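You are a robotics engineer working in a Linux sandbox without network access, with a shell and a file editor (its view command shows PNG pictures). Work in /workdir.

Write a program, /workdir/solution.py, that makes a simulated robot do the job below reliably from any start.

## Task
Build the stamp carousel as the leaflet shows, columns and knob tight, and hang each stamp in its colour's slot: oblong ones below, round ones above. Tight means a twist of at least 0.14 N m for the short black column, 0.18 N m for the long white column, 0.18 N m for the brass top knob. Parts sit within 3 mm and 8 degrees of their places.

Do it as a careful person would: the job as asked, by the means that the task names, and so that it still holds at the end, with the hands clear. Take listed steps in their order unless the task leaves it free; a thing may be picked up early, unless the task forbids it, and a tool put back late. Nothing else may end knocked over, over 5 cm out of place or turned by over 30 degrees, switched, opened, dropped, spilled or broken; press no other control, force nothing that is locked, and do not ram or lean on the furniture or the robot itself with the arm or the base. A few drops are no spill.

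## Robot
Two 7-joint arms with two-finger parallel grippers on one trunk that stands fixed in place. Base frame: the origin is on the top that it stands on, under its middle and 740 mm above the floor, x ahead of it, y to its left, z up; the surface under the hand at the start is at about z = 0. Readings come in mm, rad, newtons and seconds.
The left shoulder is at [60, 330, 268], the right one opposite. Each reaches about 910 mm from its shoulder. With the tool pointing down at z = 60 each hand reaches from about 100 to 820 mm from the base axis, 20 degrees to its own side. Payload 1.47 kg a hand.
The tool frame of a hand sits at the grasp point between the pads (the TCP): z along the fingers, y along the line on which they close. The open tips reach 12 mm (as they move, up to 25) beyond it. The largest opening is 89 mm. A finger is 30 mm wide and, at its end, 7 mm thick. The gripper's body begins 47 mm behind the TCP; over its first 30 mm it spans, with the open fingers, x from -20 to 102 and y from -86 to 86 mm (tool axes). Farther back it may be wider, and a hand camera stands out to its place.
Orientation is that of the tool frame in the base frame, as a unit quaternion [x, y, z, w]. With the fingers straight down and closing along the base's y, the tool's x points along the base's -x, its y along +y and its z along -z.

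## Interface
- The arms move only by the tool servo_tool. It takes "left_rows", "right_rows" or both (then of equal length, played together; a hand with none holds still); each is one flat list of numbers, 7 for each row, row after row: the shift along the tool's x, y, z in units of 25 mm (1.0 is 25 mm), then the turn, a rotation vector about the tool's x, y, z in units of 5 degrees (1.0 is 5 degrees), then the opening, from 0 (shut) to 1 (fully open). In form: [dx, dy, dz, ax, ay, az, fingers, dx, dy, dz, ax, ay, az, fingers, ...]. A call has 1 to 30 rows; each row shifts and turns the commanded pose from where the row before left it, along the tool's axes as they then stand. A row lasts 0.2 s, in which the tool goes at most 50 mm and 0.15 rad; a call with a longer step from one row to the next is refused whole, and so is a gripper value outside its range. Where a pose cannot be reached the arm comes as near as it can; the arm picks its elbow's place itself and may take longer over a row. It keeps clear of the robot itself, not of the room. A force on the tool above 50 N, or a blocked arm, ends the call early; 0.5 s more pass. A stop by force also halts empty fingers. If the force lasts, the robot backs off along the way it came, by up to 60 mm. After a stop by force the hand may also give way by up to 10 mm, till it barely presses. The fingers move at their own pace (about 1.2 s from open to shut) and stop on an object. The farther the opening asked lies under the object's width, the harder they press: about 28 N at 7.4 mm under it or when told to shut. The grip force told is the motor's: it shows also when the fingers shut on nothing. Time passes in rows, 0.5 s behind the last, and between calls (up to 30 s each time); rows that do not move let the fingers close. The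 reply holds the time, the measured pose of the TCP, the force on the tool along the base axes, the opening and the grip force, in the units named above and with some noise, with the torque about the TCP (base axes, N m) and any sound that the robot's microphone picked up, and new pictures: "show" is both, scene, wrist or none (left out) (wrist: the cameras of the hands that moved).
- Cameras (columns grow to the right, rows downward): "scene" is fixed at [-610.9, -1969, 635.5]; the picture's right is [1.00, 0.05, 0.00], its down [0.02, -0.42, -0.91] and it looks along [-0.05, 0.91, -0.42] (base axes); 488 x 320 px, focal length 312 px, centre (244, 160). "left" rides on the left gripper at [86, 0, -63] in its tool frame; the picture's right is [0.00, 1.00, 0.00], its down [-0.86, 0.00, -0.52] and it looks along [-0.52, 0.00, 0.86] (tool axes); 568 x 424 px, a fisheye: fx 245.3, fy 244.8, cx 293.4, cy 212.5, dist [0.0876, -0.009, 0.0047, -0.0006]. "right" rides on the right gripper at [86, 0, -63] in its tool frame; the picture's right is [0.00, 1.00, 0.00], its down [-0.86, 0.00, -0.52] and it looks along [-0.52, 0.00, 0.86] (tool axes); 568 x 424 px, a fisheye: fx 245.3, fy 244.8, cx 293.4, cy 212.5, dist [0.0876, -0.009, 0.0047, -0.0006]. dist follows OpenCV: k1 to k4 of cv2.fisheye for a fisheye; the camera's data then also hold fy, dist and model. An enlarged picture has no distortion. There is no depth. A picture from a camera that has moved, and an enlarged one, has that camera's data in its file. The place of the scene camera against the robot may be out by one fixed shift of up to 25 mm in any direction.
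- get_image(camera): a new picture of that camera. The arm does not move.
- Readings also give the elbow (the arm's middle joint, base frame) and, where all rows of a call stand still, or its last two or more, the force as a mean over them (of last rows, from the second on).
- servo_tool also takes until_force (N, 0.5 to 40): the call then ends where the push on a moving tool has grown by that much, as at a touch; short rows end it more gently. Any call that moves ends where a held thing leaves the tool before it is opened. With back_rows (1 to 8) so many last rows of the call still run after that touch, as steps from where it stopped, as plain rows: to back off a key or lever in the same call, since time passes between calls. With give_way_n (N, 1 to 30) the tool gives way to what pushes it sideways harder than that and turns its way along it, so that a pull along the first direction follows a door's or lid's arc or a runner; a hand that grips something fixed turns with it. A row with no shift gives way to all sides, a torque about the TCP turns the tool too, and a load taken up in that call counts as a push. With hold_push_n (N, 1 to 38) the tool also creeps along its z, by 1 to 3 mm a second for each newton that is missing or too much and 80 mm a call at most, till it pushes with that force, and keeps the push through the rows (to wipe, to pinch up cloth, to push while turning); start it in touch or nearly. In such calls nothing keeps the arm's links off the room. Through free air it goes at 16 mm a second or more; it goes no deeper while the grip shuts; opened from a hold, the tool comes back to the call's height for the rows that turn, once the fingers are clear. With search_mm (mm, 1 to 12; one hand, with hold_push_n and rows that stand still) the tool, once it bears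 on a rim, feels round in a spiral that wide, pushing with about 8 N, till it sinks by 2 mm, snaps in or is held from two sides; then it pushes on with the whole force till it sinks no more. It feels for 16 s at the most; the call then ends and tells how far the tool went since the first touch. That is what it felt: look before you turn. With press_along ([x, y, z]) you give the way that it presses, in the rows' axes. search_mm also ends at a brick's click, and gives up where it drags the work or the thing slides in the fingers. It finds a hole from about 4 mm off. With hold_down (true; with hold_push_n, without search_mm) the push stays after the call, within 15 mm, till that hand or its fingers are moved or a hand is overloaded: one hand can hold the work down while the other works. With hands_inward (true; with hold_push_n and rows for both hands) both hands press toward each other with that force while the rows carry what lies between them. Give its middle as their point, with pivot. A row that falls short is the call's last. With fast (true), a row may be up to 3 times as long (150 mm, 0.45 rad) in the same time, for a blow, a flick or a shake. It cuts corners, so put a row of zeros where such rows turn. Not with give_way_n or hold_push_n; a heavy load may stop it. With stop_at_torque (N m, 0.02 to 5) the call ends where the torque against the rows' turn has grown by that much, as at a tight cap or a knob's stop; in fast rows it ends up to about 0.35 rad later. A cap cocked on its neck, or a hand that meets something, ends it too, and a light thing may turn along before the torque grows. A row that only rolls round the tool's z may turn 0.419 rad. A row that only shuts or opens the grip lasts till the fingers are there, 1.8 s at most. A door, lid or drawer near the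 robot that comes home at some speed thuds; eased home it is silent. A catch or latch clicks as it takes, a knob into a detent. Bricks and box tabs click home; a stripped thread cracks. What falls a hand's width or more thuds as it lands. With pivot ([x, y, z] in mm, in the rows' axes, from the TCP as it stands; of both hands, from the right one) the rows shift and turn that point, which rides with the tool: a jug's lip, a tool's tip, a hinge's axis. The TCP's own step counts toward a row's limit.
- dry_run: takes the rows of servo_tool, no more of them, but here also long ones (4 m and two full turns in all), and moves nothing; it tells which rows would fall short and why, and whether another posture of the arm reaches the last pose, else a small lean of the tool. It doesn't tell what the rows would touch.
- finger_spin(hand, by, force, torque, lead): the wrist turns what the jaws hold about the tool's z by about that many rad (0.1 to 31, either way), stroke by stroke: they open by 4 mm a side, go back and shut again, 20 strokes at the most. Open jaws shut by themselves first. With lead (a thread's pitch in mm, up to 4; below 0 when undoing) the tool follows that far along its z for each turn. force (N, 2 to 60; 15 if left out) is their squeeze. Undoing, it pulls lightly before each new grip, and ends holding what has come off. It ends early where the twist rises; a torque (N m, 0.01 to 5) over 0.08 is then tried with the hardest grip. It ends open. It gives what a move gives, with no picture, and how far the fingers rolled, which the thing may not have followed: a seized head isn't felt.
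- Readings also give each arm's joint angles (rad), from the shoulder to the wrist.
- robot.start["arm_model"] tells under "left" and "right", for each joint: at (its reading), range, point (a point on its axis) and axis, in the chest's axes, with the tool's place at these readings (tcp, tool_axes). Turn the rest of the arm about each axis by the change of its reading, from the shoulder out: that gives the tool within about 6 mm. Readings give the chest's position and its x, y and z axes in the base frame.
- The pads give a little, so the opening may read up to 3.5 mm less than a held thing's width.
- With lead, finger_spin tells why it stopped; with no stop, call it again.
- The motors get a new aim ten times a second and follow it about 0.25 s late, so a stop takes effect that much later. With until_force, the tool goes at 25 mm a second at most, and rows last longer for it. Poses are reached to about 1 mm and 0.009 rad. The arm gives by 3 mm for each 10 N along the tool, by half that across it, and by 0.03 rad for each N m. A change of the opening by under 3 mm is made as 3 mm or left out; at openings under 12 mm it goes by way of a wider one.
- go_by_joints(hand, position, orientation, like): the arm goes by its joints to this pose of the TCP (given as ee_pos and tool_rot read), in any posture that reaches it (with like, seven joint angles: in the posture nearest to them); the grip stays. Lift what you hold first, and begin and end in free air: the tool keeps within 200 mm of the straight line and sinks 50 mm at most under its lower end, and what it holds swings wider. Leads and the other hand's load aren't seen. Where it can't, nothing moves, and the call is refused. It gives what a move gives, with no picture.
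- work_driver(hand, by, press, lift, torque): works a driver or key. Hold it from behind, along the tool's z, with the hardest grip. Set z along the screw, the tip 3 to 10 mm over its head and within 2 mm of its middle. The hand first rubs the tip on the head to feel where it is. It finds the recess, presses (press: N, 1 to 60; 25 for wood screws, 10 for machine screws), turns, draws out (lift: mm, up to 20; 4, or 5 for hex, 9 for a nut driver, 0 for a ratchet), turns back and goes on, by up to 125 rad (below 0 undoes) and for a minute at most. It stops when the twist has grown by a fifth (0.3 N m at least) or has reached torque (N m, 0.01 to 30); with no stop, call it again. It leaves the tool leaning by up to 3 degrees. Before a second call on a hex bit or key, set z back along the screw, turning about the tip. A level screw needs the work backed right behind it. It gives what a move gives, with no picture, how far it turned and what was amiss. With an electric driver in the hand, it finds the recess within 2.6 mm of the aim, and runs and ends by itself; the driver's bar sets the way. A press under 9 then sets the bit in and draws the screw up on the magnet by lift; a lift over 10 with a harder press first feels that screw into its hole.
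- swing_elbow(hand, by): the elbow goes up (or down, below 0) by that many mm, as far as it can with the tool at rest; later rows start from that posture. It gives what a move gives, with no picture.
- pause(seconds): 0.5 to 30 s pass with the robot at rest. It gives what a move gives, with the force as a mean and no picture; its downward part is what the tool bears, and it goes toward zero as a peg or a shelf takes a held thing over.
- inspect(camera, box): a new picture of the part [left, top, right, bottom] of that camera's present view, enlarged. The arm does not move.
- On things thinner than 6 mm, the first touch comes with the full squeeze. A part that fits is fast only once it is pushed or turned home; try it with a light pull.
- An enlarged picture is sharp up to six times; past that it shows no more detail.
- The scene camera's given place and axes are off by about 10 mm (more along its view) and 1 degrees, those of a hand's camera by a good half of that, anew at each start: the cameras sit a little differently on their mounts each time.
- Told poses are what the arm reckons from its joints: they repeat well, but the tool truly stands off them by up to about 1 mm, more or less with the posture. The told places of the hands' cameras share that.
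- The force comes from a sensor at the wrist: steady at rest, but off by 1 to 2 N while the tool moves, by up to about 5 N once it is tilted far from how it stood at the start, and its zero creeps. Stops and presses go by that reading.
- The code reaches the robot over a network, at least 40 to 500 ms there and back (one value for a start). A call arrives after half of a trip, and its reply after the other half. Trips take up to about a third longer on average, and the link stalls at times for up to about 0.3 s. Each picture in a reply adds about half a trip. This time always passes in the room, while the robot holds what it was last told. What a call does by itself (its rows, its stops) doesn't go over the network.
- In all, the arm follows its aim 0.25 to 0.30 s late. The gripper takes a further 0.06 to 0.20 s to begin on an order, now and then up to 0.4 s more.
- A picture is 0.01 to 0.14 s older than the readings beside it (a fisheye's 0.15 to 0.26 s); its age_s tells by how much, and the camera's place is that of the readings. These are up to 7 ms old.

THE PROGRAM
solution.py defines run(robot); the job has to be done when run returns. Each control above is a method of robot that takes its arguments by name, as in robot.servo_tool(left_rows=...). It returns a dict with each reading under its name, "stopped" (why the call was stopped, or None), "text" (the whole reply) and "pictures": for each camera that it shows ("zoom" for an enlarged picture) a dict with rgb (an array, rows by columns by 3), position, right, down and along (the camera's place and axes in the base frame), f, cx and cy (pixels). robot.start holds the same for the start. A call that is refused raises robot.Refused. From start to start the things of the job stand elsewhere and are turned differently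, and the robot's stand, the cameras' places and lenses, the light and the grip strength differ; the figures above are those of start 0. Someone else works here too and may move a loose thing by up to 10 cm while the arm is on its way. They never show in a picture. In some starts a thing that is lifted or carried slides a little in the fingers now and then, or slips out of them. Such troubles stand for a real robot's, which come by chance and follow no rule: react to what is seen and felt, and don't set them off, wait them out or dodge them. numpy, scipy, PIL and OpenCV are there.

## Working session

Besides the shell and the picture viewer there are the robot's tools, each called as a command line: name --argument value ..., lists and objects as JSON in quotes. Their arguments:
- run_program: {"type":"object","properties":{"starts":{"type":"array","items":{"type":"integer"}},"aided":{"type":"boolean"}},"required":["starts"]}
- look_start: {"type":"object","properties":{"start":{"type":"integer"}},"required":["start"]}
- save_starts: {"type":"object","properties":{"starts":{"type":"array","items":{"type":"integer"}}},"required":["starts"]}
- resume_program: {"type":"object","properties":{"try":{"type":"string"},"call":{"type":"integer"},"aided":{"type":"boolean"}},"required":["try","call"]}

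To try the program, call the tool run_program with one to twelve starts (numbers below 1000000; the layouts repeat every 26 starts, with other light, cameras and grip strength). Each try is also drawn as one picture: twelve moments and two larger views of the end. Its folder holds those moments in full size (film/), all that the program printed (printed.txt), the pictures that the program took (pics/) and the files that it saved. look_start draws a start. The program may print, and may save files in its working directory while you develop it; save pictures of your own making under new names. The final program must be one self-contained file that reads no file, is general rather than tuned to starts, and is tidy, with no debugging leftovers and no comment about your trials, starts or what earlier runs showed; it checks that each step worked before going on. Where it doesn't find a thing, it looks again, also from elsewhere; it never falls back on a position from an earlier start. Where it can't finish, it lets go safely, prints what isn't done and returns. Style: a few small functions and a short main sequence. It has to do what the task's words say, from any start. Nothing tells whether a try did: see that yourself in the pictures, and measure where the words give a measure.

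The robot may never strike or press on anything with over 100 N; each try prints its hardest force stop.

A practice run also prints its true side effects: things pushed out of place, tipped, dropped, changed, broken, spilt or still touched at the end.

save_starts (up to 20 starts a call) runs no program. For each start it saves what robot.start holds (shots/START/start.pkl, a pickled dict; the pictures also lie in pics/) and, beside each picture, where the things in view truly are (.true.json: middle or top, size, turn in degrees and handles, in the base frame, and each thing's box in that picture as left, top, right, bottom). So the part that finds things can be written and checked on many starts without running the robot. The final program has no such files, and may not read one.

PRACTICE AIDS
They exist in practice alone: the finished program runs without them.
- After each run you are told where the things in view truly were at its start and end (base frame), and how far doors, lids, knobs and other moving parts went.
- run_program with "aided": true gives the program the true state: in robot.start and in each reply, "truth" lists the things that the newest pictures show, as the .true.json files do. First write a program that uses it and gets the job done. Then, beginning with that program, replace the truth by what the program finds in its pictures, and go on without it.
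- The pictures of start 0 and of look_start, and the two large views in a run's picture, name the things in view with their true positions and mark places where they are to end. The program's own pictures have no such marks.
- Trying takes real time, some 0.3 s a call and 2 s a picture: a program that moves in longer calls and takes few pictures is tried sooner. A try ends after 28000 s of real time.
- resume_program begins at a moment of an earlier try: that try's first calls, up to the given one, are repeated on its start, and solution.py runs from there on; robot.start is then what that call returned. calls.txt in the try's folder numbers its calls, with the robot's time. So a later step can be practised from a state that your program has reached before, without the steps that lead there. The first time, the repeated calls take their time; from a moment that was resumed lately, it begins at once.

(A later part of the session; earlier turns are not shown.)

```bash
cd /workdir && ls && wc -l src/* && ls runs 2>/dev/null | tail -15
```

```text
ba.py
body.py
bx.py
bx.sh
cam.py
devlog.py
e1.py
e2.py
e3.py
e4.py
ed.py
exp_base.py
found
kin.py
lg.sh
lib.py
lib0.py
lib1.py
m2.py
meas.py
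mk.sh
mkfound.py
mock.py
montage.py
p1.py
pics
room0.py
runs
shots
show.py
solution.py
src
start0
t1.py
t10.py
t11.py
t12.py
t13.py
t14.py
t15.py
t16.py
t17.py
t18.py
t19.py
t2.py
t20.py
t21.py
t22.py
t23.py
t24.py
t25.py
t26.py
t27.py
t28.py
t29.py
t3.py
t30.py
t31.py
t32.py
t33.py
t34.py
t35.py
t36.py
t37.py
t38.py
t39.py
t3b.py
t4.py
t40.py
t41.py
t42.py
t43.py
t44.py
t45.py
t46.py
t47.py
t48.py
t49.py
t5.py
t50.py
t51.py
t52.py
t53.py
t54.py
t55.py
t56.py
t6.py
t7.py
t8.py
t9.py
t_kin.py
topview.py
v
vis0.py
   12 src/00_head.py
  144 src/10_geometry.py
  138 src/15_things.py
   93 src/20_arm.py
  231 src/25_vision.py
  241 src/30_hand.py
   81 src/40_cell.py
  321 src/50_find.py
  208 src/60_plan.py
  227 src/70_steps.py
   72 src/80_main.py
 1768 total
040_start28
040_start29
040_start30
040_start38
040_start40
040_start41
041_start42
041_start43
041_start44
041_start45
041_start46
041_start48
041_start49
041_start50
041_start51
```

```bash
cd /workdir && cat src/00_head* src/10_geometry* src/15_things*
```

```text
from contextlib import suppress
from functools import lru_cache
from itertools import islice, product

import cv2
import numpy as np
from scipy.optimize import least_squares
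from scipy.sparse.csgraph import dijkstra
from scipy.spatial.distance import cdist
from scipy.spatial.transform import Rotation


# ---------------------------------------------------------------- geometry

X, Y, Z = np.eye(3)
RANDOM = np.random.default_rng(0)


class Trouble(Exception):
    """A step did not work out and has to be planned anew."""


class NoWay(Trouble):
    """An arm cannot get to a posture."""


def turn(axis, angle):
    x, y, z = axis
    k = np.array([[0, -z, y], [z, 0, -x], [-y, x, 0]])
    return np.eye(3) + np.sin(angle) * k + (1 - np.cos(angle)) * k @ k


def rotvec(matrix):
    return Rotation.from_matrix(matrix).as_rotvec()


def from_rotvec(vector):
    return Rotation.from_rotvec(vector).as_matrix()


def unit(v):
    return v / (np.linalg.norm(v, axis=-1, keepdims=True) + 1e-12)


def heading(angle):
    return np.array([np.cos(angle), np.sin(angle), 0.0])


def circle(count):
    return np.array([heading(2 * np.pi * k / count) for k in range(count)])


def bearing(v):
    return np.arctan2(v[1], v[0])


def wrap(angle, period=2 * np.pi):
    return (angle + period / 2) % period - period / 2


def frame(z, x):
    """Axes with the given z, and an x as near as can be to the given one."""
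    y = unit(np.cross(z, x))
    return np.stack([np.cross(y, unit(z)), y, unit(z)], 1)


def down(yaw):
    """Tool axes with the fingers straight down and the camera toward yaw."""
    return frame(-Z, heading(yaw))


class Pose:
    def __init__(self, p=(0, 0, 0), R=np.eye(3)):
        self.p, self.R = np.array(p, float), R

    def __matmul__(self, other):
        if isinstance(other, Pose):
            return Pose(self.p + self.R @ other.p, self.R @ other.R)
        return np.asarray(other) @ self.R.T + self.p

    def __add__(self, shift):
        return Pose(self.p + shift, self.R)

    def __sub__(self, shift):
        return Pose(self.p - shift, self.R)

    def inverse(self):
        return Pose(-self.R.T @ self.p, self.R.T)

    def nudged(self, shift, spin=(0, 0, 0)):
        """Shifted along and turned about its own axes."""
        return self @ Pose(shift, from_rotvec(spin))

    @property
    def yaw(self):
        return bearing(self.R[:, 0])

    @property
    def axis(self):
        return self.R[:, 2]


def upright(position, yaw=0.0):
    return Pose(position, turn(Z, yaw))


def apart(a, b):
    """The distance between two points as seen from above."""
    return np.hypot(*(a - b)[:2])


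def alike(a, b):
    return np.linalg.norm(a.p - b.p) < 30 and np.linalg.norm(rotvec(a.R.T @ b.R)) < 0.6


class Solids:
    """Boxes and cylinders, each given as (pose, half sizes); a cylinder has two: radius and half length."""

    def __init__(self, items):
        self.p = np.array([pose.p for pose, _ in items])[:, None]
        self.R = np.array([pose.R for pose, _ in items])
        self.half = np.array([[h[0], h[-2] if len(h) == 3 else 1e6, h[-1]] for _, h in items])[:, None]
        self.round = np.array([len(h) == 2 for _, h in items])[:, None]

    def gap(self, balls):
        """The distance of each ball (x, y, z, radius) from the nearest solid."""
        local = np.abs((balls[:, :3] - self.p) @ self.R)
        local[..., 0] = np.where(self.round, np.hypot(local[..., 0], local[..., 1]), local[..., 0])
        out = local - self.half
        distance = np.linalg.norm(np.maximum(out, 0), axis=2) + np.minimum(out.max(2), 0)
        return distance.min(0) - balls[:, 3]

    def hide(self, points, eye):
        """For each solid and point, whether the solid stands between the point and the eye."""
        start, way = (eye - self.p) @ self.R, (points - eye) @ self.R + 1e-9
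        middle, spread = -start / way, self.half / np.abs(way)
        first, last = (middle - spread).max(2), (middle + spread).min(2)
        square = (way[..., :2] ** 2).sum(2)
        middle = -(start[..., :2] * way[..., :2]).sum(2) / square
        spread = middle ** 2 + (self.half[..., 0] ** 2 - (start[..., :2] ** 2).sum(2)) / square
        spread = np.where(self.round, np.sqrt(np.maximum(spread, 0)), np.inf)
        return np.minimum(np.minimum(last, middle + spread), 0.997) > np.maximum(np.maximum(first, middle - spread), 0)


def ball_gap(a, b):
    return (cdist(a[:, :3], b[:, :3]) - a[:, 3:] - b[:, 3]).min()


def ball_row(a, b, radius, count):
    return np.c_[np.linspace(a, b, count), np.full(count, radius)]


def placed(pose, balls):
    return np.c_[pose @ balls[:, :3], balls[:, 3]]


# ---------------------------------------------------------------- the things of the job

LOWER_COLOURS = 'red', 'orange', 'yellow', 'green', 'teal', 'blue', 'purple', 'black'
UPPER_COLOURS = 'red', 'white', 'green', 'yellow', 'blue', 'black'
LYING = frame(X, Z)


class Part:
    """A convex piece of a thing, in the thing's frame."""

    def __init__(self, colour, corners, is_round=True):
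        self.colour, self.corners = colour, corners
        low, high = corners.min(0), corners.max(0)
        self.middle, half = (low + high) / 2, (high - low) / 2
        self.half = half[::2] if is_round else half
        spread = corners[np.linspace(0, len(corners) - 1, 19).astype(int)] - self.middle
        self.probes = self.middle + np.vstack([0.75 * spread, 0.35 * spread[::4]])


def turned(colour, *profile, at=0):
    """A part of round section, from its (radius, height) pairs."""
    ring = circle(48 if profile[0][0] > 40 else 24)
    return Part(colour, at + np.vstack([radius * ring + height * Z for radius, height in profile]))


class Kind:
    """A thing's shape, standing on its origin with z up, and how it is gripped."""

    def __init__(self, parts, main, tips, width, marks=(), notches=(), labels=(), sides=(), rests=(Pose(),), turns=1):
        self.parts, self.main = parts, parts[main]
        self.marks, self.notches, self.labels = list(marks), list(notches), list(labels)
        self.telling = {0, main, -1} | {k for k, part in enumerate(parts) if part.colour == 'steel'}
        self.tips, self.width = tips, width  # from above: the fingertips' height and what they close on
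        self.sides = sides  # the heights at which it can be taken from the side
        self.rests, self.turns = rests, turns  # how it may lie on the table, the usual way first
        self.height = max(part.corners[:, 2].max() for part in parts)
        self.radius = max(np.hypot(*part.corners[:, :2].T).max() for part in parts)
        self.is_plate = self.radius > 50
        self.balls = np.vstack([covering(part) for part in parts])


def covering(part):
    """Balls that fill out a part, for keeping it clear of things while it is carried."""
    half = part.half
    if len(half) == 3:
        return np.array([[x, y, part.middle[2], half[2]] for x in (-4, 4) for y in np.linspace(-14, 14, 4)])
    if half[0] > 40:
        return np.array([[*(r * heading(a) + part.middle), 4] for r in (half[0] - 4, 0.6 * half[0])
                         for a in np.linspace(0, 2 * np.pi, 32, endpoint=False)])
    radius = min(half)
    if half[0] > 1.2 * radius:
        return np.array([[*((half[0] - radius) * heading(a) + part.middle), radius] for a in np.arange(6) * np.pi / 3])
    end = (half[1] - radius) * Z
    return ball_row(part.middle - end, part.middle + end, radius, int(end[2] / radius * 1.5) + 2)


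def column_kind(colour, length):
    parts = [turned(colour, (12.7, 0), (12.7, length)), turned('steel', (3.6, length), (3.6, length + 24))]
    return Kind(parts, 0, length - 24, 26, sides=[14, 21, 6, 0, *range(30, length, 8)],
                rests=[Pose(12.6 * Z, LYING), Pose()])


def disc_kind(radius, colours):
    slots = {colour: 2 * np.pi * k / len(colours) for k, colour in enumerate(colours)}
    dots = [turned(colour, (7.2, 3.1), (7.2, 3.2), at=(radius - 37) * heading(a)) for colour, a in slots.items()]
    notch = np.array([(radius - x, y, 3.1) for x in (3, 22) for y in (-6.2, 6.2)])
    kind = Kind([turned('grey', (radius, 0), (radius, 3)), turned('grey', (15.8, 3), (15.8, 15))], 0, 5.5, 31,
                marks=dots, notches=[Part('not grey', notch @ turn(Z, a).T) for a in slots.values()], turns=48)
    kind.slots, kind.hook = slots, radius - 18  # where a stamp hangs
    return kind


def cuboid(colour, *spans):
    return Part(colour, np.array(list(product(*spans)), float), is_round=False)


def stamp_kind(colour, oblong):
    """The label of an oblong stamp faces its x."""
    labels = [cuboid('paper', (9.6, 9.9), (-21, 21), (2, 15.4))] if oblong else []
    if oblong:
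        block = cuboid('wood or paper', (-9.5, 9.5), (-20.7, 20.7), (2.3, 15.8))
        lying = [Pose(10 * Z, LYING), Pose(21 * Z, turn(Y, 0.2) @ frame(X, Y))]
    else:
        block, lying = turned('wood', (13.5, 0), (13.5, 15)), [Pose(13.5 * Z, turn(Y, 0.05) @ LYING)]
    head = turned(colour, (5, 40), (8.5, 42), (10.3, 45), (11, 50), (11, 56), (10, 60), (7.5, 63.3), (3.5, 65))
    return Kind([block, turned(colour, (4.3, 15), (4.3, 40)), head], 2, 44, 22, labels=labels, sides=(10, 4, 16),
                rests=[Pose(), *lying], turns=24 if oblong else 1)


BASE = Kind([turned('black', (75, 0), (75, 9)), turned('black', (16, 12), (16, 24)),
             turned('steel', (4, 24), (4, 33))], 0, 14.5, 32)
KNOB = Kind([turned('yellow', (12, 0), (12, 10)), turned('yellow', (12, 10), (15.6, 11.3), (15.6, 25), (11.2, 29.8))], 1, 11, 32,
            sides=(-6,), rests=[Pose(), Pose(16 * Z, LYING)])


class Thing:
    def __init__(self, name, kind, support=None, seat=Pose(), twist=0.0, keyed=False):
        self.name, self.kind = name, kind
        self.support, self.seat = support, seat  # what it belongs on, and its pose in that thing's frame
        self.twist, self.keyed = twist, keyed  # the twist that it must hold, and whether it must face a given way
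        self.hangs = seat.p[2] < 0
        self.pose, self.last_seen = None, None  # the pose is None while it is lost or held
        self.seated, self.tight = support is None, not twist
        self.sought = False  # whether it has been looked for in vain
        self.label = 0.0  # how sure it is that an oblong stamp's label is where its pose says

    @property
    def place(self):
        return self.support.pose @ self.seat

    @property
    def mounted(self):
        """Whether it is on the carousel, well seated or not."""
        return self.pose.p[2] > 22.5

    def rests_on(self, other):
        return self is other or bool(self.support and self.support.rests_on(other))

    def solids(self, pose=None, parts=None):
        return [((pose or self.pose) @ Pose(part.middle), part.half) for part in parts or self.kind.parts]


def stamps_for(disc, oblong):
    return [Thing(f'{colour} {"oblong" if oblong else "round"} stamp', stamp_kind(colour, oblong), disc,
                  upright(disc.kind.hook * heading(angle) - 40 * Z, angle), keyed=oblong)
            for colour, angle in disc.kind.slots.items()]


def job_list(base):
    """The things to be fitted, in the leaflet's order."""
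    short = Thing('short black column', column_kind('black', 62), base, Pose(24 * Z), twist=0.14)
    large = Thing('large disc', disc_kind(91.5, LOWER_COLOURS), base, upright(86 * Z, np.radians(-89.5)), keyed=True)
    long = Thing('long white column', column_kind('white', 74), large, Pose(16 * Z), twist=0.18)
    small = Thing('small disc', disc_kind(66.5, UPPER_COLOURS), large, upright(90 * Z, np.radians(6.5)), keyed=True)
    knob = Thing('brass knob', KNOB, small, Pose(16 * Z), twist=0.18)
    return [short, large, long, *stamps_for(large, True), small, knob, *stamps_for(small, False)]
```

```bash
cd /workdir && cat src/20_arm* src/25_vision*
```

```text
# ---------------------------------------------------------------- the arms

FULL_OPENING = 88.8
JOINT_MARGIN = 0.04


def fingertip(opening):
    """How far the fingertips reach beyond the TCP."""
    return np.sqrt(55 ** 2 - (opening / 2 - 9.5) ** 2) - 30


@lru_cache(None)
def hand_balls(opening):
    """Balls that cover the gripper and its camera, in the tool frame."""
    tip, half, balls = fingertip(opening), opening / 2, []
    for side in (1, -1):
        balls += [(x, side * (half + 3.5), tip - 4, 4) for x in (-11, -4, 4, 11)]
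        balls += [(x, side * (half + 6.5), tip - z, 7) for x in (-8, 0, 8) for z in (15, 26, 37)]
        balls += [(0, side * (half + 7), tip - 48, 14), (0, side * (half + 25), tip - 60, 13),
                  (0, side * (41 + 0.38 * opening), -40 - 0.26 * opening, 13),
                  (0, side * 29, -64, 25), (0, side * 17, -102, 37), (0, side * 15, -140, 41),
                  (-46, side * 6, -90, 15), (-46, side * 6, -106, 15), (86, side * 4, -72, 22)]
    return np.array(balls + [(0, 0, -64, 25), (55, 0, -105, 20), (84, 0, -88, 20)], float)


class Kinematics:
    def __init__(self, model, chest):
        self.at, self.limits = np.array(model['at']), np.array(model['range'])
        self.points, self.axes = np.array(model['point']) + chest, unit(np.array(model['axis']))
        self.tool = Pose(np.array(model['tcp']) + chest, np.array(model['tool_axes']).T)
        self.shoulder = self.points[0]

    def chain(self, q):
        """The tool's pose, and a point on and the direction of each joint's axis."""
        R, shift, points, axes = np.eye(3), np.zeros(3), [], []
        for point, axis, angle in zip(self.points, self.axes, q - self.at):
            points.append(R @ point + shift)
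            axes.append(R @ axis)
            R = R @ turn(axis, angle)
            shift = points[-1] - R @ point
        return Pose(shift, R) @ self.tool, np.array(points), np.array(axes)

    def allows(self, q):
        return q is not None and (np.abs(q - self.limits.mean(1)) < np.ptp(self.limits, axis=1) / 2 - JOINT_MARGIN).all()

    def slack(self, q):
        """How far the elbow is from being folded shut; close to that it swings out by itself in straight moves."""
        return self.limits[3, 1] - q[3]

    def solve(self, pose, seed):
        """Joint angles near the seed, with its third joint kept and without regard to stops, that reach the pose."""
        q, free = np.array(seed, float), [0, 1, 3, 4, 5, 6]
        for _ in range(25):
            tool, points, axes = self.chain(q)
            error = np.r_[(pose.p - tool.p) / 300, rotvec(pose.R @ tool.R.T)]
            if np.abs(error).max() < 1e-3:
                return wrap(q - self.limits.mean(1)) + self.limits.mean(1)
            jacobian = np.c_[np.cross(axes, tool.p - points) / 300, axes].T[:, free]
            step = np.linalg.solve(jacobian.T @ jacobian + 1e-4 * np.eye(6), jacobian.T @ error)
            q[free] += step * min(1, 0.7 / np.abs(step).max())
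        return None

    def postures(self, pose):
        """Postures that reach the pose, the one with the elbow straight above first."""
        wrist = pose @ [0, 0, -240] - self.shoulder
        reach, sense = np.hypot(*wrist[:2]), self.axes[0, 2]
        for swivel in (0, 0.5, -0.5, 1.0, -1.0) if 125 < reach and np.linalg.norm(wrist) < 740 else ():
            q = np.array([sense * bearing(wrist) - swivel, (reach - 480) / 380, swivel, 2.2, 0, 0.9, 0])
            q[6] = -sense * bearing(self.chain(q)[0].R.T @ pose.R[:, 0])
            q = self.solve(pose, q)
            if self.allows(q):
                yield q

    def folded(self, facing, roll=0, lean=0.75):
        """The posture with the hand drawn in and up toward that bearing, fingers down."""
        return np.array([self.axes[0, 2] * facing, -lean, 0, 2.3, 0, 0.84 + lean, roll])

    def body(self, q):
        """The tool's pose, balls round the arm's near part and balls round its far part."""
        tool, points, axes = self.chain(q)
        shoulder, elbow, wrist = points[1], points[3], points[4]
        along = axes[4] * np.sign(axes[4] @ (wrist - elbow))
        foot = shoulder * [1, 1, 0]
        near = [ball_row(foot + 30 * Z, foot + 78 * Z, 67, 2), ball_row(foot + 125 * Z, shoulder, 55, 4),
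                ball_row(shoulder - 88 * axes[1], shoulder + 72 * axes[1], 45, 4),
                ball_row(0.67 * shoulder + 0.33 * points[2] - 55 * axes[1], points[2], 59, 4)]
        far = [ball_row(elbow - 45 * axes[3], elbow + 85 * axes[3], 56, 3),
               ball_row(wrist - 300 * along, wrist - 60 * along, 52, 5),
               ball_row(wrist - 40 * axes[5], wrist + 40 * axes[5], 48, 2),
               ball_row(tool @ [0, 0, -250], tool @ [0, 0, -175], 46, 3)]
        return tool, np.vstack(near), np.vstack(far)


# ---------------------------------------------------------------- seeing

HUES = {  # logs of red over green and of blue over both, against the table's colour; pale and full shades
    'table': [(0, 0), (-0.04, 0.15), (0.02, -0.1)], 'wood': [(0.13, -0.22), (0.22, -0.42)],
    'red': [(0.5, -0.25), (0.95, -0.55)], 'orange': [(0.46, -0.72), (0.58, -1.2)],
    'yellow': [(0.12, -0.75), (0.18, -1.25)], 'green': [(-0.4, -0.06), (-0.75, -0.15)],
    'teal': [(-0.5, 0.35), (-1.05, 0.67)], 'blue': [(-0.17, 0.6), (-0.42, 1.0)],
    'purple': [(0.22, 0.35), (0.43, 0.62)]}
BITS = {name: 1 << k for k, name in enumerate([*HUES, 'black', 'grey', 'white', 'steel', 'not grey'])}
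BITS['paper'], BITS['wood or paper'] = BITS['table'] | BITS['white'], BITS['wood'] | BITS['white']


def hues(rgb):
    red, green, blue = np.moveaxis(np.log(rgb + 0.06), -1, 0)
    return red - green, blue - (red + green) / 2, np.maximum(np.maximum(red, green), blue) - 0.06


def name_colours(rgb):
    """For each pixel, the bits of the colours that it may have; the picture is given in units of the table's colour."""
    warm, cool, light = hues(cv2.GaussianBlur(rgb, (0, 0), 0.7))
    codes = np.array([BITS[name] for name, shades in HUES.items() for _ in shades], np.uint16)
    bits = codes[np.argmin([(warm - a) ** 2 + (cool - b) ** 2 for shades in HUES.values() for a, b in shades], 0)]
    cool = cool - 0.08 * light
    bare = ((np.abs(warm) < 0.05) & (np.abs(cool) < 0.035) & (light > -0.8)).astype(np.float32)
    light = light - cv2.blur(light * bare, (91, 91)) / (cv2.blur(bare, (91, 91)) + 0.05)
    plain = bits == BITS['table']
    bits[plain] = 0
    for name, rule in dict(table=(cool < 0.05) & (light > -0.9), black=(light - 1.5 * cool < -0.66) & (light < -0.35),
                           grey=(cool > 0.075) & (light > -0.7), steel=(cool > 0.04) | (light < -0.5),
                           white=(light + 7 * cool > 0.36) & (light > -0.35)).items():
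        bits[plain & rule] |= BITS[name]
    bits[bits & BITS['grey'] == 0] |= BITS['not grey']
    return bits


class View:
    """A picture of a hand's camera."""

    def __init__(self, hand, picture):
        self.hand, self.picture = hand, picture
        self.told_axes = np.array([picture['right'], picture['down'], picture['along']], float)
        self.focal, self.centre = np.array([[picture['f'], picture['fy']], [picture['cx'], picture['cy']]])
        self.rgb, self.robot = picture['rgb'], Solids(hand.screens())
        pixels = np.mgrid[4:self.rgb.shape[1]:8, 4:self.rgb.shape[0]:8].reshape(2, -1).T
        pixels = pixels[self.shows_table(pixels, hand.cell.screens())]
        if len(pixels) > 60:
            samples = self.rgb[pixels[:, 1], pixels[:, 0]].astype(float)
            samples = samples[samples.max(1) > 0.6 * np.percentile(samples.max(1), 80)]
            warm, cool, _ = hues(samples / 120)
            typical = np.argsort(cool)[len(cool) // 6:len(cool) // 3]
            alike = np.hypot(warm - np.median(warm[typical]), cool - np.median(cool[typical]))
            hand.table_colour = np.median(samples[alike <= max(0.05, alike.min())], 0).astype(np.float32)
        self.table_colour = hand.table_colour
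        self.bits = name_colours(self.rgb / self.table_colour)

    @property
    def eye(self):
        return self.picture['position'] - self.hand.bias + self.hand.mount[:3] @ self.told_axes

    @property
    def axes(self):
        return cv2.Rodrigues(self.hand.mount[3:])[0] @ self.told_axes

    def bend(self, angle):
        (a, b, c, d), square = self.picture['dist'], angle ** 2
        return 1 + square * (a + square * (b + square * (c + square * d)))

    def project(self, points):
        local = (points - self.eye) @ self.axes.T
        off = np.hypot(local[..., :1], local[..., 1:2]) + 1e-9
        angle = np.minimum(np.arctan2(off, local[..., 2:]), 1.7)
        return local[..., :2] * (angle * self.bend(angle) / off) * self.focal + self.centre

    def on_plane(self, pixels, height):
        flat = (pixels - self.centre) / self.focal
        angle = off = np.hypot(flat[:, :1], flat[:, 1:]) + 1e-9
        for _ in range(8):
            angle = off / self.bend(angle)
        rays = np.c_[flat / off * np.sin(angle), np.cos(angle)] @ self.axes
        return self.eye + rays * (height - self.eye[2]) / np.minimum(rays[:, 2:], -1e-3)

    def framed(self, pixels):
        """Whether pixels lie within the picture and the lens's circle."""
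        height, width = self.rgb.shape[:2]
        u, v = pixels[..., 0], pixels[..., 1]
        return ((u > 3) & (u < width - 4) & (v > 3) & (v < height - 4)
                & (np.hypot(u - self.centre[0], v - self.centre[1]) < 0.48 * width))

    def shows(self, points, screens):
        seen = self.framed(self.project(points))
        for solids in (self.robot, screens):
            if seen.any():
                seen[seen] = ~solids.hide(points[seen], self.eye).any(0)
        return seen

    def shows_table(self, pixels, screens):
        points = self.on_plane(pixels, 0.5)
        clear = self.hand.cell.on_table(points)
        clear[clear] = self.shows(points[clear], screens)
        return clear

    def has(self, pixels, colour):
        u, v = np.moveaxis(np.rint(pixels).astype(int), -1, 0)
        return self.bits[v.clip(0, self.bits.shape[0] - 1), u.clip(0, self.bits.shape[1] - 1)] & BITS[colour] > 0

    def outline(self, corners):
        """Points on the outline of a convex body, their pixels and the outward normals there."""
        middle, eye = corners.mean(0), self.eye
        local = (corners - eye) @ frame(middle - eye, self.axes[1] + 0.01)
        flat = local[:, :2] / np.maximum(local[:, 2:], 1)
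        hull = cv2.convexHull(np.float32(1000 * flat), returnPoints=False)[:, 0]
        hull = np.r_[hull, hull[0]]
        run = np.r_[0, np.cumsum(np.linalg.norm(np.diff(self.project(corners[hull]), axis=0), axis=1))]
        count = int(np.clip(run[-1] / 4, 12, 90))
        at = (np.arange(count) + np.array([[0.5], [0.4], [0.6]])) / count * run[-1]
        points = np.stack([np.interp(at, run, corners[hull, k]) for k in range(3)], 2)
        pixels, before, after = self.project(points)
        normals = unit((after - before)[:, ::-1] * [1, -1])
        normals *= np.sign(((pixels - self.project(middle)) * normals).sum(1, keepdims=True))
        return points[0], pixels, normals

    def edges(self, pixels, normals, colour, reach):
        """How far along each normal the edge of that colour lies, and how well it looks the part."""
        steps = np.arange(-2 * reach - 4, 2 * reach + 5) / 2
        lines = np.float32(pixels[:, None] + steps[:, None] * normals[:, None])
        shades = cv2.remap(self.rgb, lines[..., 0], lines[..., 1], cv2.INTER_CUBIC).astype(float)
        slope = np.linalg.norm(shades[:, 4:] - shades[:, :-4], axis=2)
        match = self.has(lines, colour)
        inside, outside = match[:, :-8] | match[:, 1:-7], ~match[:, 8:]
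        before, here, after = slope[:, 1:-3], slope[:, 2:-2], slope[:, 3:-1]
        contrast = here / (shades[:, 4:-4].sum(2) / 3 + 25) * (here >= before) * (here >= after)
        merit = np.sqrt(contrast) * (0.35 + inside) * (0.7 + outside) * np.exp(-0.7 * (steps[4:-4] / reach) ** 2)
        best = np.arange(len(pixels)), merit.argmax(1)
        shift = (before - after)[best] / ((before - 2 * here + after)[best] - 1e-6)
        return (steps[4:-4][best[1]] + shift.clip(-2, 2) / 4,
                (contrast[best] > 0.06) * (0.4 + 0.6 * inside[best]) * (0.6 + 0.4 * outside[best]))


class Trace:
    """The edges that a view shows near the outline of a thing in a supposed pose."""

    def __init__(self, view, thing, pose, screens, reach):
        kind, bodies, found = thing.kind, thing.kind.parts + thing.kind.labels, []
        own = Solids(thing.solids(pose, bodies))
        self.view, self.scale = view, view.picture['f'] / np.linalg.norm(pose @ kind.main.middle - view.eye)
        for index, part in enumerate(bodies + kind.marks + kind.notches):
            points, pixels, normals = view.outline(pose @ part.corners)
            seen = view.shows(points, screens) & ~own.hide(points, view.eye)[np.arange(len(bodies)) != index].any(0)
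            off, merit = view.edges(pixels, normals, part.colour, int(np.clip(reach * self.scale, 2, 14)))
            found.append(np.c_[pose.inverse() @ points, normals, pixels + off[:, None] * normals, merit,
                               np.full(len(off), -1 if part in kind.marks else index)][seen])
        found = np.vstack(found)
        self.points, self.normals, self.pixels = found[:, :3], found[:, 3:5], found[:, 5:7]
        self.merit, self.part = found[:, 7], found[:, 8]

    def misses(self, pose):
        return ((self.view.project(pose @ self.points) - self.pixels) * self.normals).sum(1)

    def agreement(self, pose):
        return self.merit * np.exp(-(self.misses(pose) / (1.1 + 0.7 * self.scale)) ** 2)


def fit(views, thing, pose, screens, freedom, axes=np.eye(3), reaches=(5, 3, 1.5)):
    """Moves a thing's pose, by about the given freedom along and round the axes, till its outline meets the edges.
    Returns the pose and the share of the outline that is borne out."""
    pivot, state = Pose(pose @ thing.kind.main.middle, axes), np.zeros(6)
    local = pivot.inverse() @ pose
    if thing.kind.turns == 1:  # a round thing's turn about its own axis does not show
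        freedom = freedom * np.r_[1, 1, 1, np.abs(pose.axis @ axes) < 0.7]

    def moved(x):
        return pivot.nudged((x * freedom)[:3], (x * freedom)[3:]) @ local

    for reach in reaches:
        traces = [Trace(view, thing, moved(state), screens, reach) for view in views]
        weight = np.concatenate([trace.merit for trace in traces])
        if weight.sum() < 6:
            return pose, 0.0
        for _ in range(4):
            trials = [np.concatenate([trace.misses(trial) for trace in traces])
                      for trial in map(moved, state + 1e-3 * np.eye(7, 6, -1))]
            slopes = (np.array(trials[1:]) - trials[0]) / 1e-3
            pull = slopes * weight / (1 + (trials[0] / (0.3 * reach + 0.3)) ** 2)
            state = state - np.linalg.solve(pull @ slopes.T + np.eye(6), pull @ trials[0] + state)
    pose = moved(state)
    agreement = np.concatenate([trace.agreement(pose) for trace in traces])
    part = np.concatenate([trace.part for trace in traces])
    shares = [agreement[part == k].mean() for k in thing.kind.telling if (part == k).sum() > 4]
    return pose, (agreement.mean() + min(shares, default=0)) / 2 * min(1, len(part) / 25)


def likeness(view, kind, origins, axes):
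    """For many poses at once, how much of a thing's inside has the right colour."""
    score, weight = 0, 0
    for part in kind.parts + kind.marks:
        probes = part.probes[::1 if part in kind.parts else 8]
        pixels = view.project(origins[..., None, :] + probes @ np.swapaxes(axes, -1, -2))
        shaded = 'table' if part.colour == 'white' else kind.main.colour
        match = np.maximum(view.has(pixels, part.colour), 0.4 * view.has(pixels, shaded))
        share = 0.3 if min(part.half) < 4.5 and part is not kind.main else 1
        score, weight = score + share * np.where(view.framed(pixels), match, 0.5).mean(-1), weight + share
    return score / weight


def guesses(view, kind, cue, rest, screens):
    """The likeliest poses, each with its score, for a thing resting that way where the colour of its cue shows."""
    middle, step = rest @ cue.middle, np.clip(cue.half[0] / 8, 3.5, 7)
    pixels = np.argwhere(view.bits[::2, ::2] & BITS[cue.colour])[:, ::-1] * 2
    spots, first = np.unique(np.rint(view.on_plane(pixels, middle[2])[:, :2] / step) @ [1, 1j], return_index=True)
    spots = np.c_[spots.real * step, spots.imag * step, np.full(len(spots), middle[2])]
    spots = spots[view.shows_table(pixels[first], screens) & (np.linalg.norm(spots - view.eye, axis=1) < 750)]
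    if len(spots) == 0:
        return []
    rings = np.multiply.outer([0.65 * cue.half[0], cue.half[0] + 12], circle(8))
    pixels = view.project(spots[:, None, None] + rings)
    inside, outside = np.where(view.framed(pixels), view.has(pixels, cue.colour), 0.6).mean(2).T
    order = np.argsort(outside - 2 * inside)
    spots = spots[order[((inside > 0.55) & (outside < 0.7))[order]][:150]]
    count = kind.turns if rest.axis[2] > 0.9 else 24
    axes = np.array([turn(Z, bearing(way)) @ rest.R for way in circle(count)])
    origins = spots[:, None] - axes @ cue.middle
    scores, best = likeness(view, kind, origins, axes), []
    while len(best) < 3 and scores.max(initial=0) > 0.55:
        spot, way = np.unravel_index(scores.argmax(), scores.shape)
        near = np.linalg.norm(spots - spots[spot], axis=1) < 1.5 * cue.half[0] + 8
        middle = np.average(origins[near, way], 0, np.exp(40 * scores[near, way]))
        best.append((scores[spot, way], Pose(middle, axes[way])))
        scores[near] = 0
    return best
```

```bash
cd /workdir && cat src/30_hand* src/40_cell*
```

```text
# ---------------------------------------------------------------- the hands

SWEEP = np.array([600, 600, 350, 450, 250, 300, 110])  # mm that a hand may travel for a radian of each joint
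BERTH = 13  # the room that the robot asks for round its links
STILL = np.zeros(3), np.zeros(3)


def shortest_path(costs, free):
    """The cheapest chain of nodes from node 0 to node 1 whose legs are all free, or None."""
    while True:
        path, before = [1], dijkstra(costs, indices=0, return_predecessors=True)[1]
        if before[1] < 0:
            return None
        while path[0]:
            path.insert(0, before[path[0]])
        blocked = next((leg for leg in zip(path, path[1:]) if not free(*leg)), None)
        if blocked is None:
            return path
        costs[blocked] = np.inf


class Hand:
    """One arm with its gripper and camera."""

    def __init__(self, cell, name):
        self.cell, self.name = cell, name
        self.arm = Kinematics(cell.reply['arm_model'][name], np.array(cell.reply['chest position']))
        self.side = np.sign(self.arm.shoulder[1])
        self.bias = np.zeros(3)  # by which this arm's readings differ from the first one's
        self.mount = np.zeros(6)  # by how much the camera sits shifted and turned
        self.table_colour = np.float32([150, 140, 115])
        self.aim, self.opening = self.pose, self.width
        self.load, self.hold = None, None  # the thing held, and its pose in the tool frame
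        self.misfits = 0  # how often the load, held as it is, would not go into its place
        self.rest = None  # the posture in which it waits
        self.goal, self.barred = self.q, []  # the posture last gone to, and those that have led nowhere

    def read(self, what):
        return np.array(self.cell.reply[f'{self.name}_{what}'], float)

    @property
    def pose(self):
        return Pose(self.read('ee_pos') - self.bias, Rotation.from_quat(self.read('tool_rot')).as_matrix())

    @property
    def q(self):
        return self.read('joint angles')

    @property
    def width(self):
        return float(self.read('grip_width'))

    @property
    def other(self):
        return next(hand for hand in self.cell.hands if hand is not self)

    def end_balls(self):
        balls = hand_balls(round(self.width))
        return np.vstack([balls, placed(self.hold, self.load.kind.balls)]) if self.load else balls

    def balls(self):
        tool, near, far = self.arm.body(self.q)
        return np.vstack([near, far, placed(tool, self.end_balls())])

    def berth(self, q=None, end=None):
        """The balls that the other arm has to keep out of."""
        tool, near, far = self.arm.body(self.q if q is None else q)
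        end = placed(tool, self.end_balls() if end is None else end)
        return np.vstack([near + [0, 0, 0, BERTH], far + [0, 0, 0, BERTH + 7], end])

    def screens(self):
        """The parts of the robot that may stand in this hand's pictures, as solids."""
        tool, half, tip = self.pose, self.width / 2, fingertip(self.width)
        gripper = [(tool.nudged([0, side * (half + out), tip - back]), size) for side in (1, -1)
                   for out, back, size in [(4, 5, (16, 4, 6)), (7.5, 30, (16, 7.5, 21)), (23, 62, (18, 19, 14))]]
        gripper.append((tool.nudged([0, 0, -66]), (24, 50, 20)))
        balls = np.vstack([self.arm.body(self.q)[1], self.other.balls()])
        return gripper + [(Pose(ball[:3]), (ball[3], ball[3])) for ball in balls if 12 < ball[3] > ball[2] - tool.p[2] - 60]

    def look(self):
        self.cell.call('pause', seconds=0.5)
        return View(self, self.cell.call('get_image', camera=self.name)['pictures'][self.name])

    def gap(self, q, solids, end, rival):
        """The room that a posture leaves to the solids, the arm itself and the balls round the other arm."""
        tool, near, far = self.arm.body(q)
        end = placed(tool, end)
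        every = np.vstack([near[-4:], far, end])
        return min(solids.gap(every).min(), ball_gap(every, rival), ball_gap(np.vstack([far[-5:], end]), near) - BERTH)

    def reach(self, poses, solids, end, margin, rival=None):
        """A posture at the first pose from which the others can be gone through with that margin, or None."""
        if any(solids.gap(placed(pose, end)).min() < margin for pose in poses[::-1]):
            return None
        rival = self.other.berth(self.other.rest) if rival is None else rival
        failed = [q for q in self.barred if alike(self.arm.chain(q)[0], poses[0])]
        for first in self.arm.postures(poses[0]) if len(failed) < 2 else ():
            if any(np.abs(first - q).max() < 0.3 for q in failed):
                continue
            q = first
            for pose in poses:
                before, q = q, self.arm.solve(pose, q)
                if (not self.arm.allows(q) or self.arm.slack(q) < min(0.12, 0.02 * margin)
                        or np.abs(q - before).max() > 2 or self.gap(q, solids, end, rival) < margin):
                    break
            else:
                return first
        return None

    def route(self, goal, margin):
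        """Postures that lead to the goal by straight moves of the joints, or None; near its ends the margin shrinks."""
        solids, end, rival, start = self.cell.solids(), self.end_balls(), self.other.berth(), self.q
        slack = [min(margin, self.gap(q, solids, end, rival) - 1.5) for q in (start, goal)]
        nodes = []
        for share in (0, 0.5, 1):
            q = start + share * (goal - start)
            nodes += [q + lift * np.array([0, -1, 0, 0, 0, np.cos(q[4]), 0]) for lift in (0.15, 0.4)]
            tool = self.arm.chain(q)[0]
            facing = bearing(tool.p - self.arm.shoulder)
            nodes += [self.arm.solve(tool + lift * Z, q) for lift in (60, 160)]
            nodes += [self.arm.folded(facing, roll, lean) for roll in {start[6], goal[6], q[6]} for lean in (0.75, 1.2)]

        def usable(q):
            return self.arm.allows(q) and self.arm.chain(q)[0].p[2] > 120 and self.gap(q, solids, end, rival) > margin

        nodes = [start, goal, *filter(usable, nodes)]

        @lru_cache(None)
        def free(i, j):
            count = int(np.abs(nodes[j] - nodes[i]) @ SWEEP / 25) + 3
            way, steps = np.linspace(nodes[i], nodes[j], count), np.arange(count)
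            tips = np.array([self.arm.chain(q)[0].p for q in way])
            if tips[:, 2].min() < min(tips[0, 2], tips[-1, 2]) - 35:
                return False
            rise = (steps - count / 6).clip(0)
            first, last = slack[0] if i == 0 else margin, slack[1] if j == 1 else margin
            need = np.minimum(first + rise, last + rise[::-1]).clip(None, margin)
            return all(self.gap(way[k], solids, end, rival) >= need[k] for k in sorted(steps[1:-1], key=lambda k: k % 5))

        for _ in range(4):
            costs = cdist(nodes, nodes, 'chebyshev') + 0.8
            path = shortest_path(costs, free)
            if path:
                return [nodes[k] for k in path[1:]]
            tries = [nodes[k] + RANDOM.normal(0, [0.3, 0.3, 0.3, 0.3, 0.2, 0.3, 0.8]) for k in (0, 1, -1) * 15]
            nodes += [q for q in tries if usable(q)][:12]
        return None

    def swing(self, q, pose=None, splits=3):
        """Goes straight to a posture, in halves if need be."""
        start, pose = self.q, pose or self.arm.chain(q)[0]
        strays = np.linalg.norm(self.arm.chain((start + q) / 2)[0].p - (self.pose.p + pose.p) / 2) > 120
        reply = None if strays else self.cell.call(
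            'go_by_joints', hand=self.name, position=(pose.p + self.bias).tolist(), like=q.tolist(),
            orientation=Rotation.from_matrix(pose.R).as_quat().tolist())
        if reply:
            self.aim = self.pose if reply['stopped'] else pose
            self.feel()
            if reply['stopped']:
                raise Trouble(reply['stopped'])
        elif splits:
            self.swing((start + q) / 2, None, splits - 1)
            self.swing(q, pose, splits - 1)
        else:
            raise NoWay(f'the {self.name} arm finds no way')

    def travel(self, goal, pose=None):
        """Goes to a posture, and to the pose meant by it, round everything that is known."""
        self.goal = goal
        try:
            route = self.route(goal, 18) or self.route(goal, 9)
            if not route:
                raise NoWay(f'there is no free way for the {self.name} arm')
            for q in route[:-1]:
                self.swing(q)
            self.swing(goal, pose)
        except NoWay:
            self.barred.append(goal)
            raise

    def park(self):
        if np.abs(self.q - self.rest).max() > 0.3:
            self.travel(self.rest)

    def rows(self, rows, **options):
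        """Plays rows of (shift in mm, turn in rad) along the tool's axes; tells whether they were cut short."""
        flat = [float(v) for shift, spin in rows
                for v in (*np.divide(shift, 25), *np.degrees(spin) / 5, min(1, self.opening / FULL_OPENING))]
        reply = self.cell.call('servo_tool', **{self.name + '_rows': flat}, **options)
        for shift, spin in rows:
            self.aim = self.aim.nudged(shift, spin)
        beyond = not reply or 'out of reach' in reply['text']
        if beyond and options:
            self.barred.append(self.goal)
        short = beyond or bool(reply['stopped'])
        if short or options.keys() - {'until_force'}:
            self.aim = self.pose
        self.feel()
        return short

    def slide(self, target, speed=150, **options):
        """Moves the tool on a straight line; tells whether it was stopped on the way."""
        start, q = self.aim, self.arm.solve(target, self.q)
        if q is not None and self.arm.slack(q) < min(0.03, self.arm.slack(self.q)):
            raise NoWay(f'the {self.name} arm cannot fold any further')
        shift, spin = target.p - start.p, rotvec(start.R.T @ target.R)
        count = int(max(np.linalg.norm(shift) / (0.2 * speed), np.linalg.norm(spin) / 0.1)) + 1
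        rows = [((start.R @ from_rotvec(spin * k / count)).T @ shift / count, spin / count) for k in range(count)]
        return any(self.rows(rows[k:k + 30], **options) for k in range(0, count, 30))

    def withdraw(self, distance):
        """Draws the hand back along its fingers, or else straight up."""
        for target in (self.aim.nudged([0, 0, -distance]), self.aim + distance * Z):
            with suppress(NoWay):
                return self.slide(target)

    def grip(self, opening):
        self.opening = opening
        self.rows([STILL])

    def feel(self):
        """Notices when the load has slipped out of the fingers."""
        if self.load and self.width < 14:
            thing, self.load = self.load, None
            thing.last_seen = self.pose @ self.hold
            raise Trouble(f'the {thing.name} slipped out of the fingers')

    def close_on(self, thing, pose, width):
        """Shuts the fingers on a thing, which they centre between them."""
        self.grip(0)
        if not width - 5 < self.width < width + 3:
            raise Trouble(f'the fingers did not close well on the {thing.name}')
        hold = self.pose.inverse() @ pose
        self.load, self.hold = thing, hold - Y * (hold @ [0, 0, thing.kind.tips])[1]
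        thing.pose, thing.last_seen, self.misfits = None, pose, 0

    def give_up_load(self):
        thing, self.load = self.load, None
        thing.pose = thing.last_seen = self.pose @ self.hold


# ---------------------------------------------------------------- the workplace

NEAR, FAR = np.array([[-360, -572], [428, 592]])  # the table's corners, from where the base is put out
MAST = [(Pose([-45, 0, 400], turn(Y, -0.1)), (30, 400)), (Pose([0, 0, 30]), (52, 32))]


def furniture(middle):
    """The table, the walls behind and to its left, the cabinet to its right and the leaflet's stand, as solids."""
    return [(Pose(middle + [0, 0, -515]), (2000, 2000, 500)),
            (Pose(middle + [FAR[0] + 500, 0, 0]), (500, 2000, 2000)),
            (Pose(middle + [0, FAR[1] + 493, 0]), (2000, 500, 2000)),
            (Pose(middle + [490, NEAR[1] - 515, 0]), (500, 500, 2000)),
            (Pose(middle + [216, -20, 0], turn(Y, 0.35)).nudged([40, 0, 142]), (40, 212, 142))]


class Cell:
    """The robot, and what it knows of the things round it."""

    def __init__(self, robot):
        self.robot, self.reply = robot, robot.start
        self.hands = [Hand(self, 'left'), Hand(self, 'right')]
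        self.middle = None  # of the table
        self.base = Thing('base', BASE)
        self.things = [self.base, *job_list(self.base)]
        self.shaken = False  # whether the carousel may have been moved
        self.doubted = False  # whether the last glance at it suggested so
        self.wound = 0.0  # how its uppermost disc was turned when the last thread was tightened
        self.verdicts = {}  # what has been worked out about holds since the robot last moved

    def call(self, control, **arguments):
        """The robot's reply, or None if it refuses."""
        try:
            reply = getattr(self.robot, control)(**arguments)
        except self.robot.Refused:
            return None
        if 'left_ee_pos' in reply:
            self.reply, self.verdicts = reply, {}
        return reply

    def fixed(self, *without):
        items = [] if self.middle is None else furniture(self.middle)
        items += MAST + [(Pose(hand.arm.shoulder * [1, 1, 0]), (65, 12)) for hand in self.hands]
        return items + [item for thing in self.things if thing.pose and thing not in without for item in thing.solids()]

    def solids(self, *without):
        """What the arms have to keep clear of."""
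        return Solids(self.fixed(*without))

    def screens(self, *without):
        """What may block a camera's view."""
        return Solids(self.fixed(*without) + [item for hand in self.hands if hand.load not in (None, *without)
                                              for item in hand.load.solids(hand.pose @ hand.hold)])

    def on_table(self, points):
        if self.middle is None:
            return (np.abs(points[:, :2] - [250, 0]) < 350).all(1)
        spots = (points - self.middle)[:, :2]
        return ((spots > NEAR + 8) & (spots < FAR - 8)).all(1)

    def nearest_hands(self, point):
        return sorted(self.hands, key=lambda hand: apart(hand.arm.shoulder, point))

    def carrier(self):
        return next((hand for hand in self.hands if hand.load), None)

    def lost(self):
        return [thing for thing in self.things if not thing.pose and all(hand.load is not thing for hand in self.hands)]

    def loose(self):
        return [thing for thing in self.things if thing.pose and not thing.seated]

    def carousel(self):
        return [thing for thing in self.things if thing.seated or thing.pose and thing.mounted]

    def move_carousel(self, part, pose):
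        """Takes a part's new pose: the whole carousel shifts with it, and what rests on a disc turns with it."""
        change, shift = pose @ part.pose.inverse(), pose.p - part.pose.p
        for thing in self.carousel():
            thing.pose = change @ thing.pose if part.keyed and thing.rests_on(part) else thing.pose + shift
```

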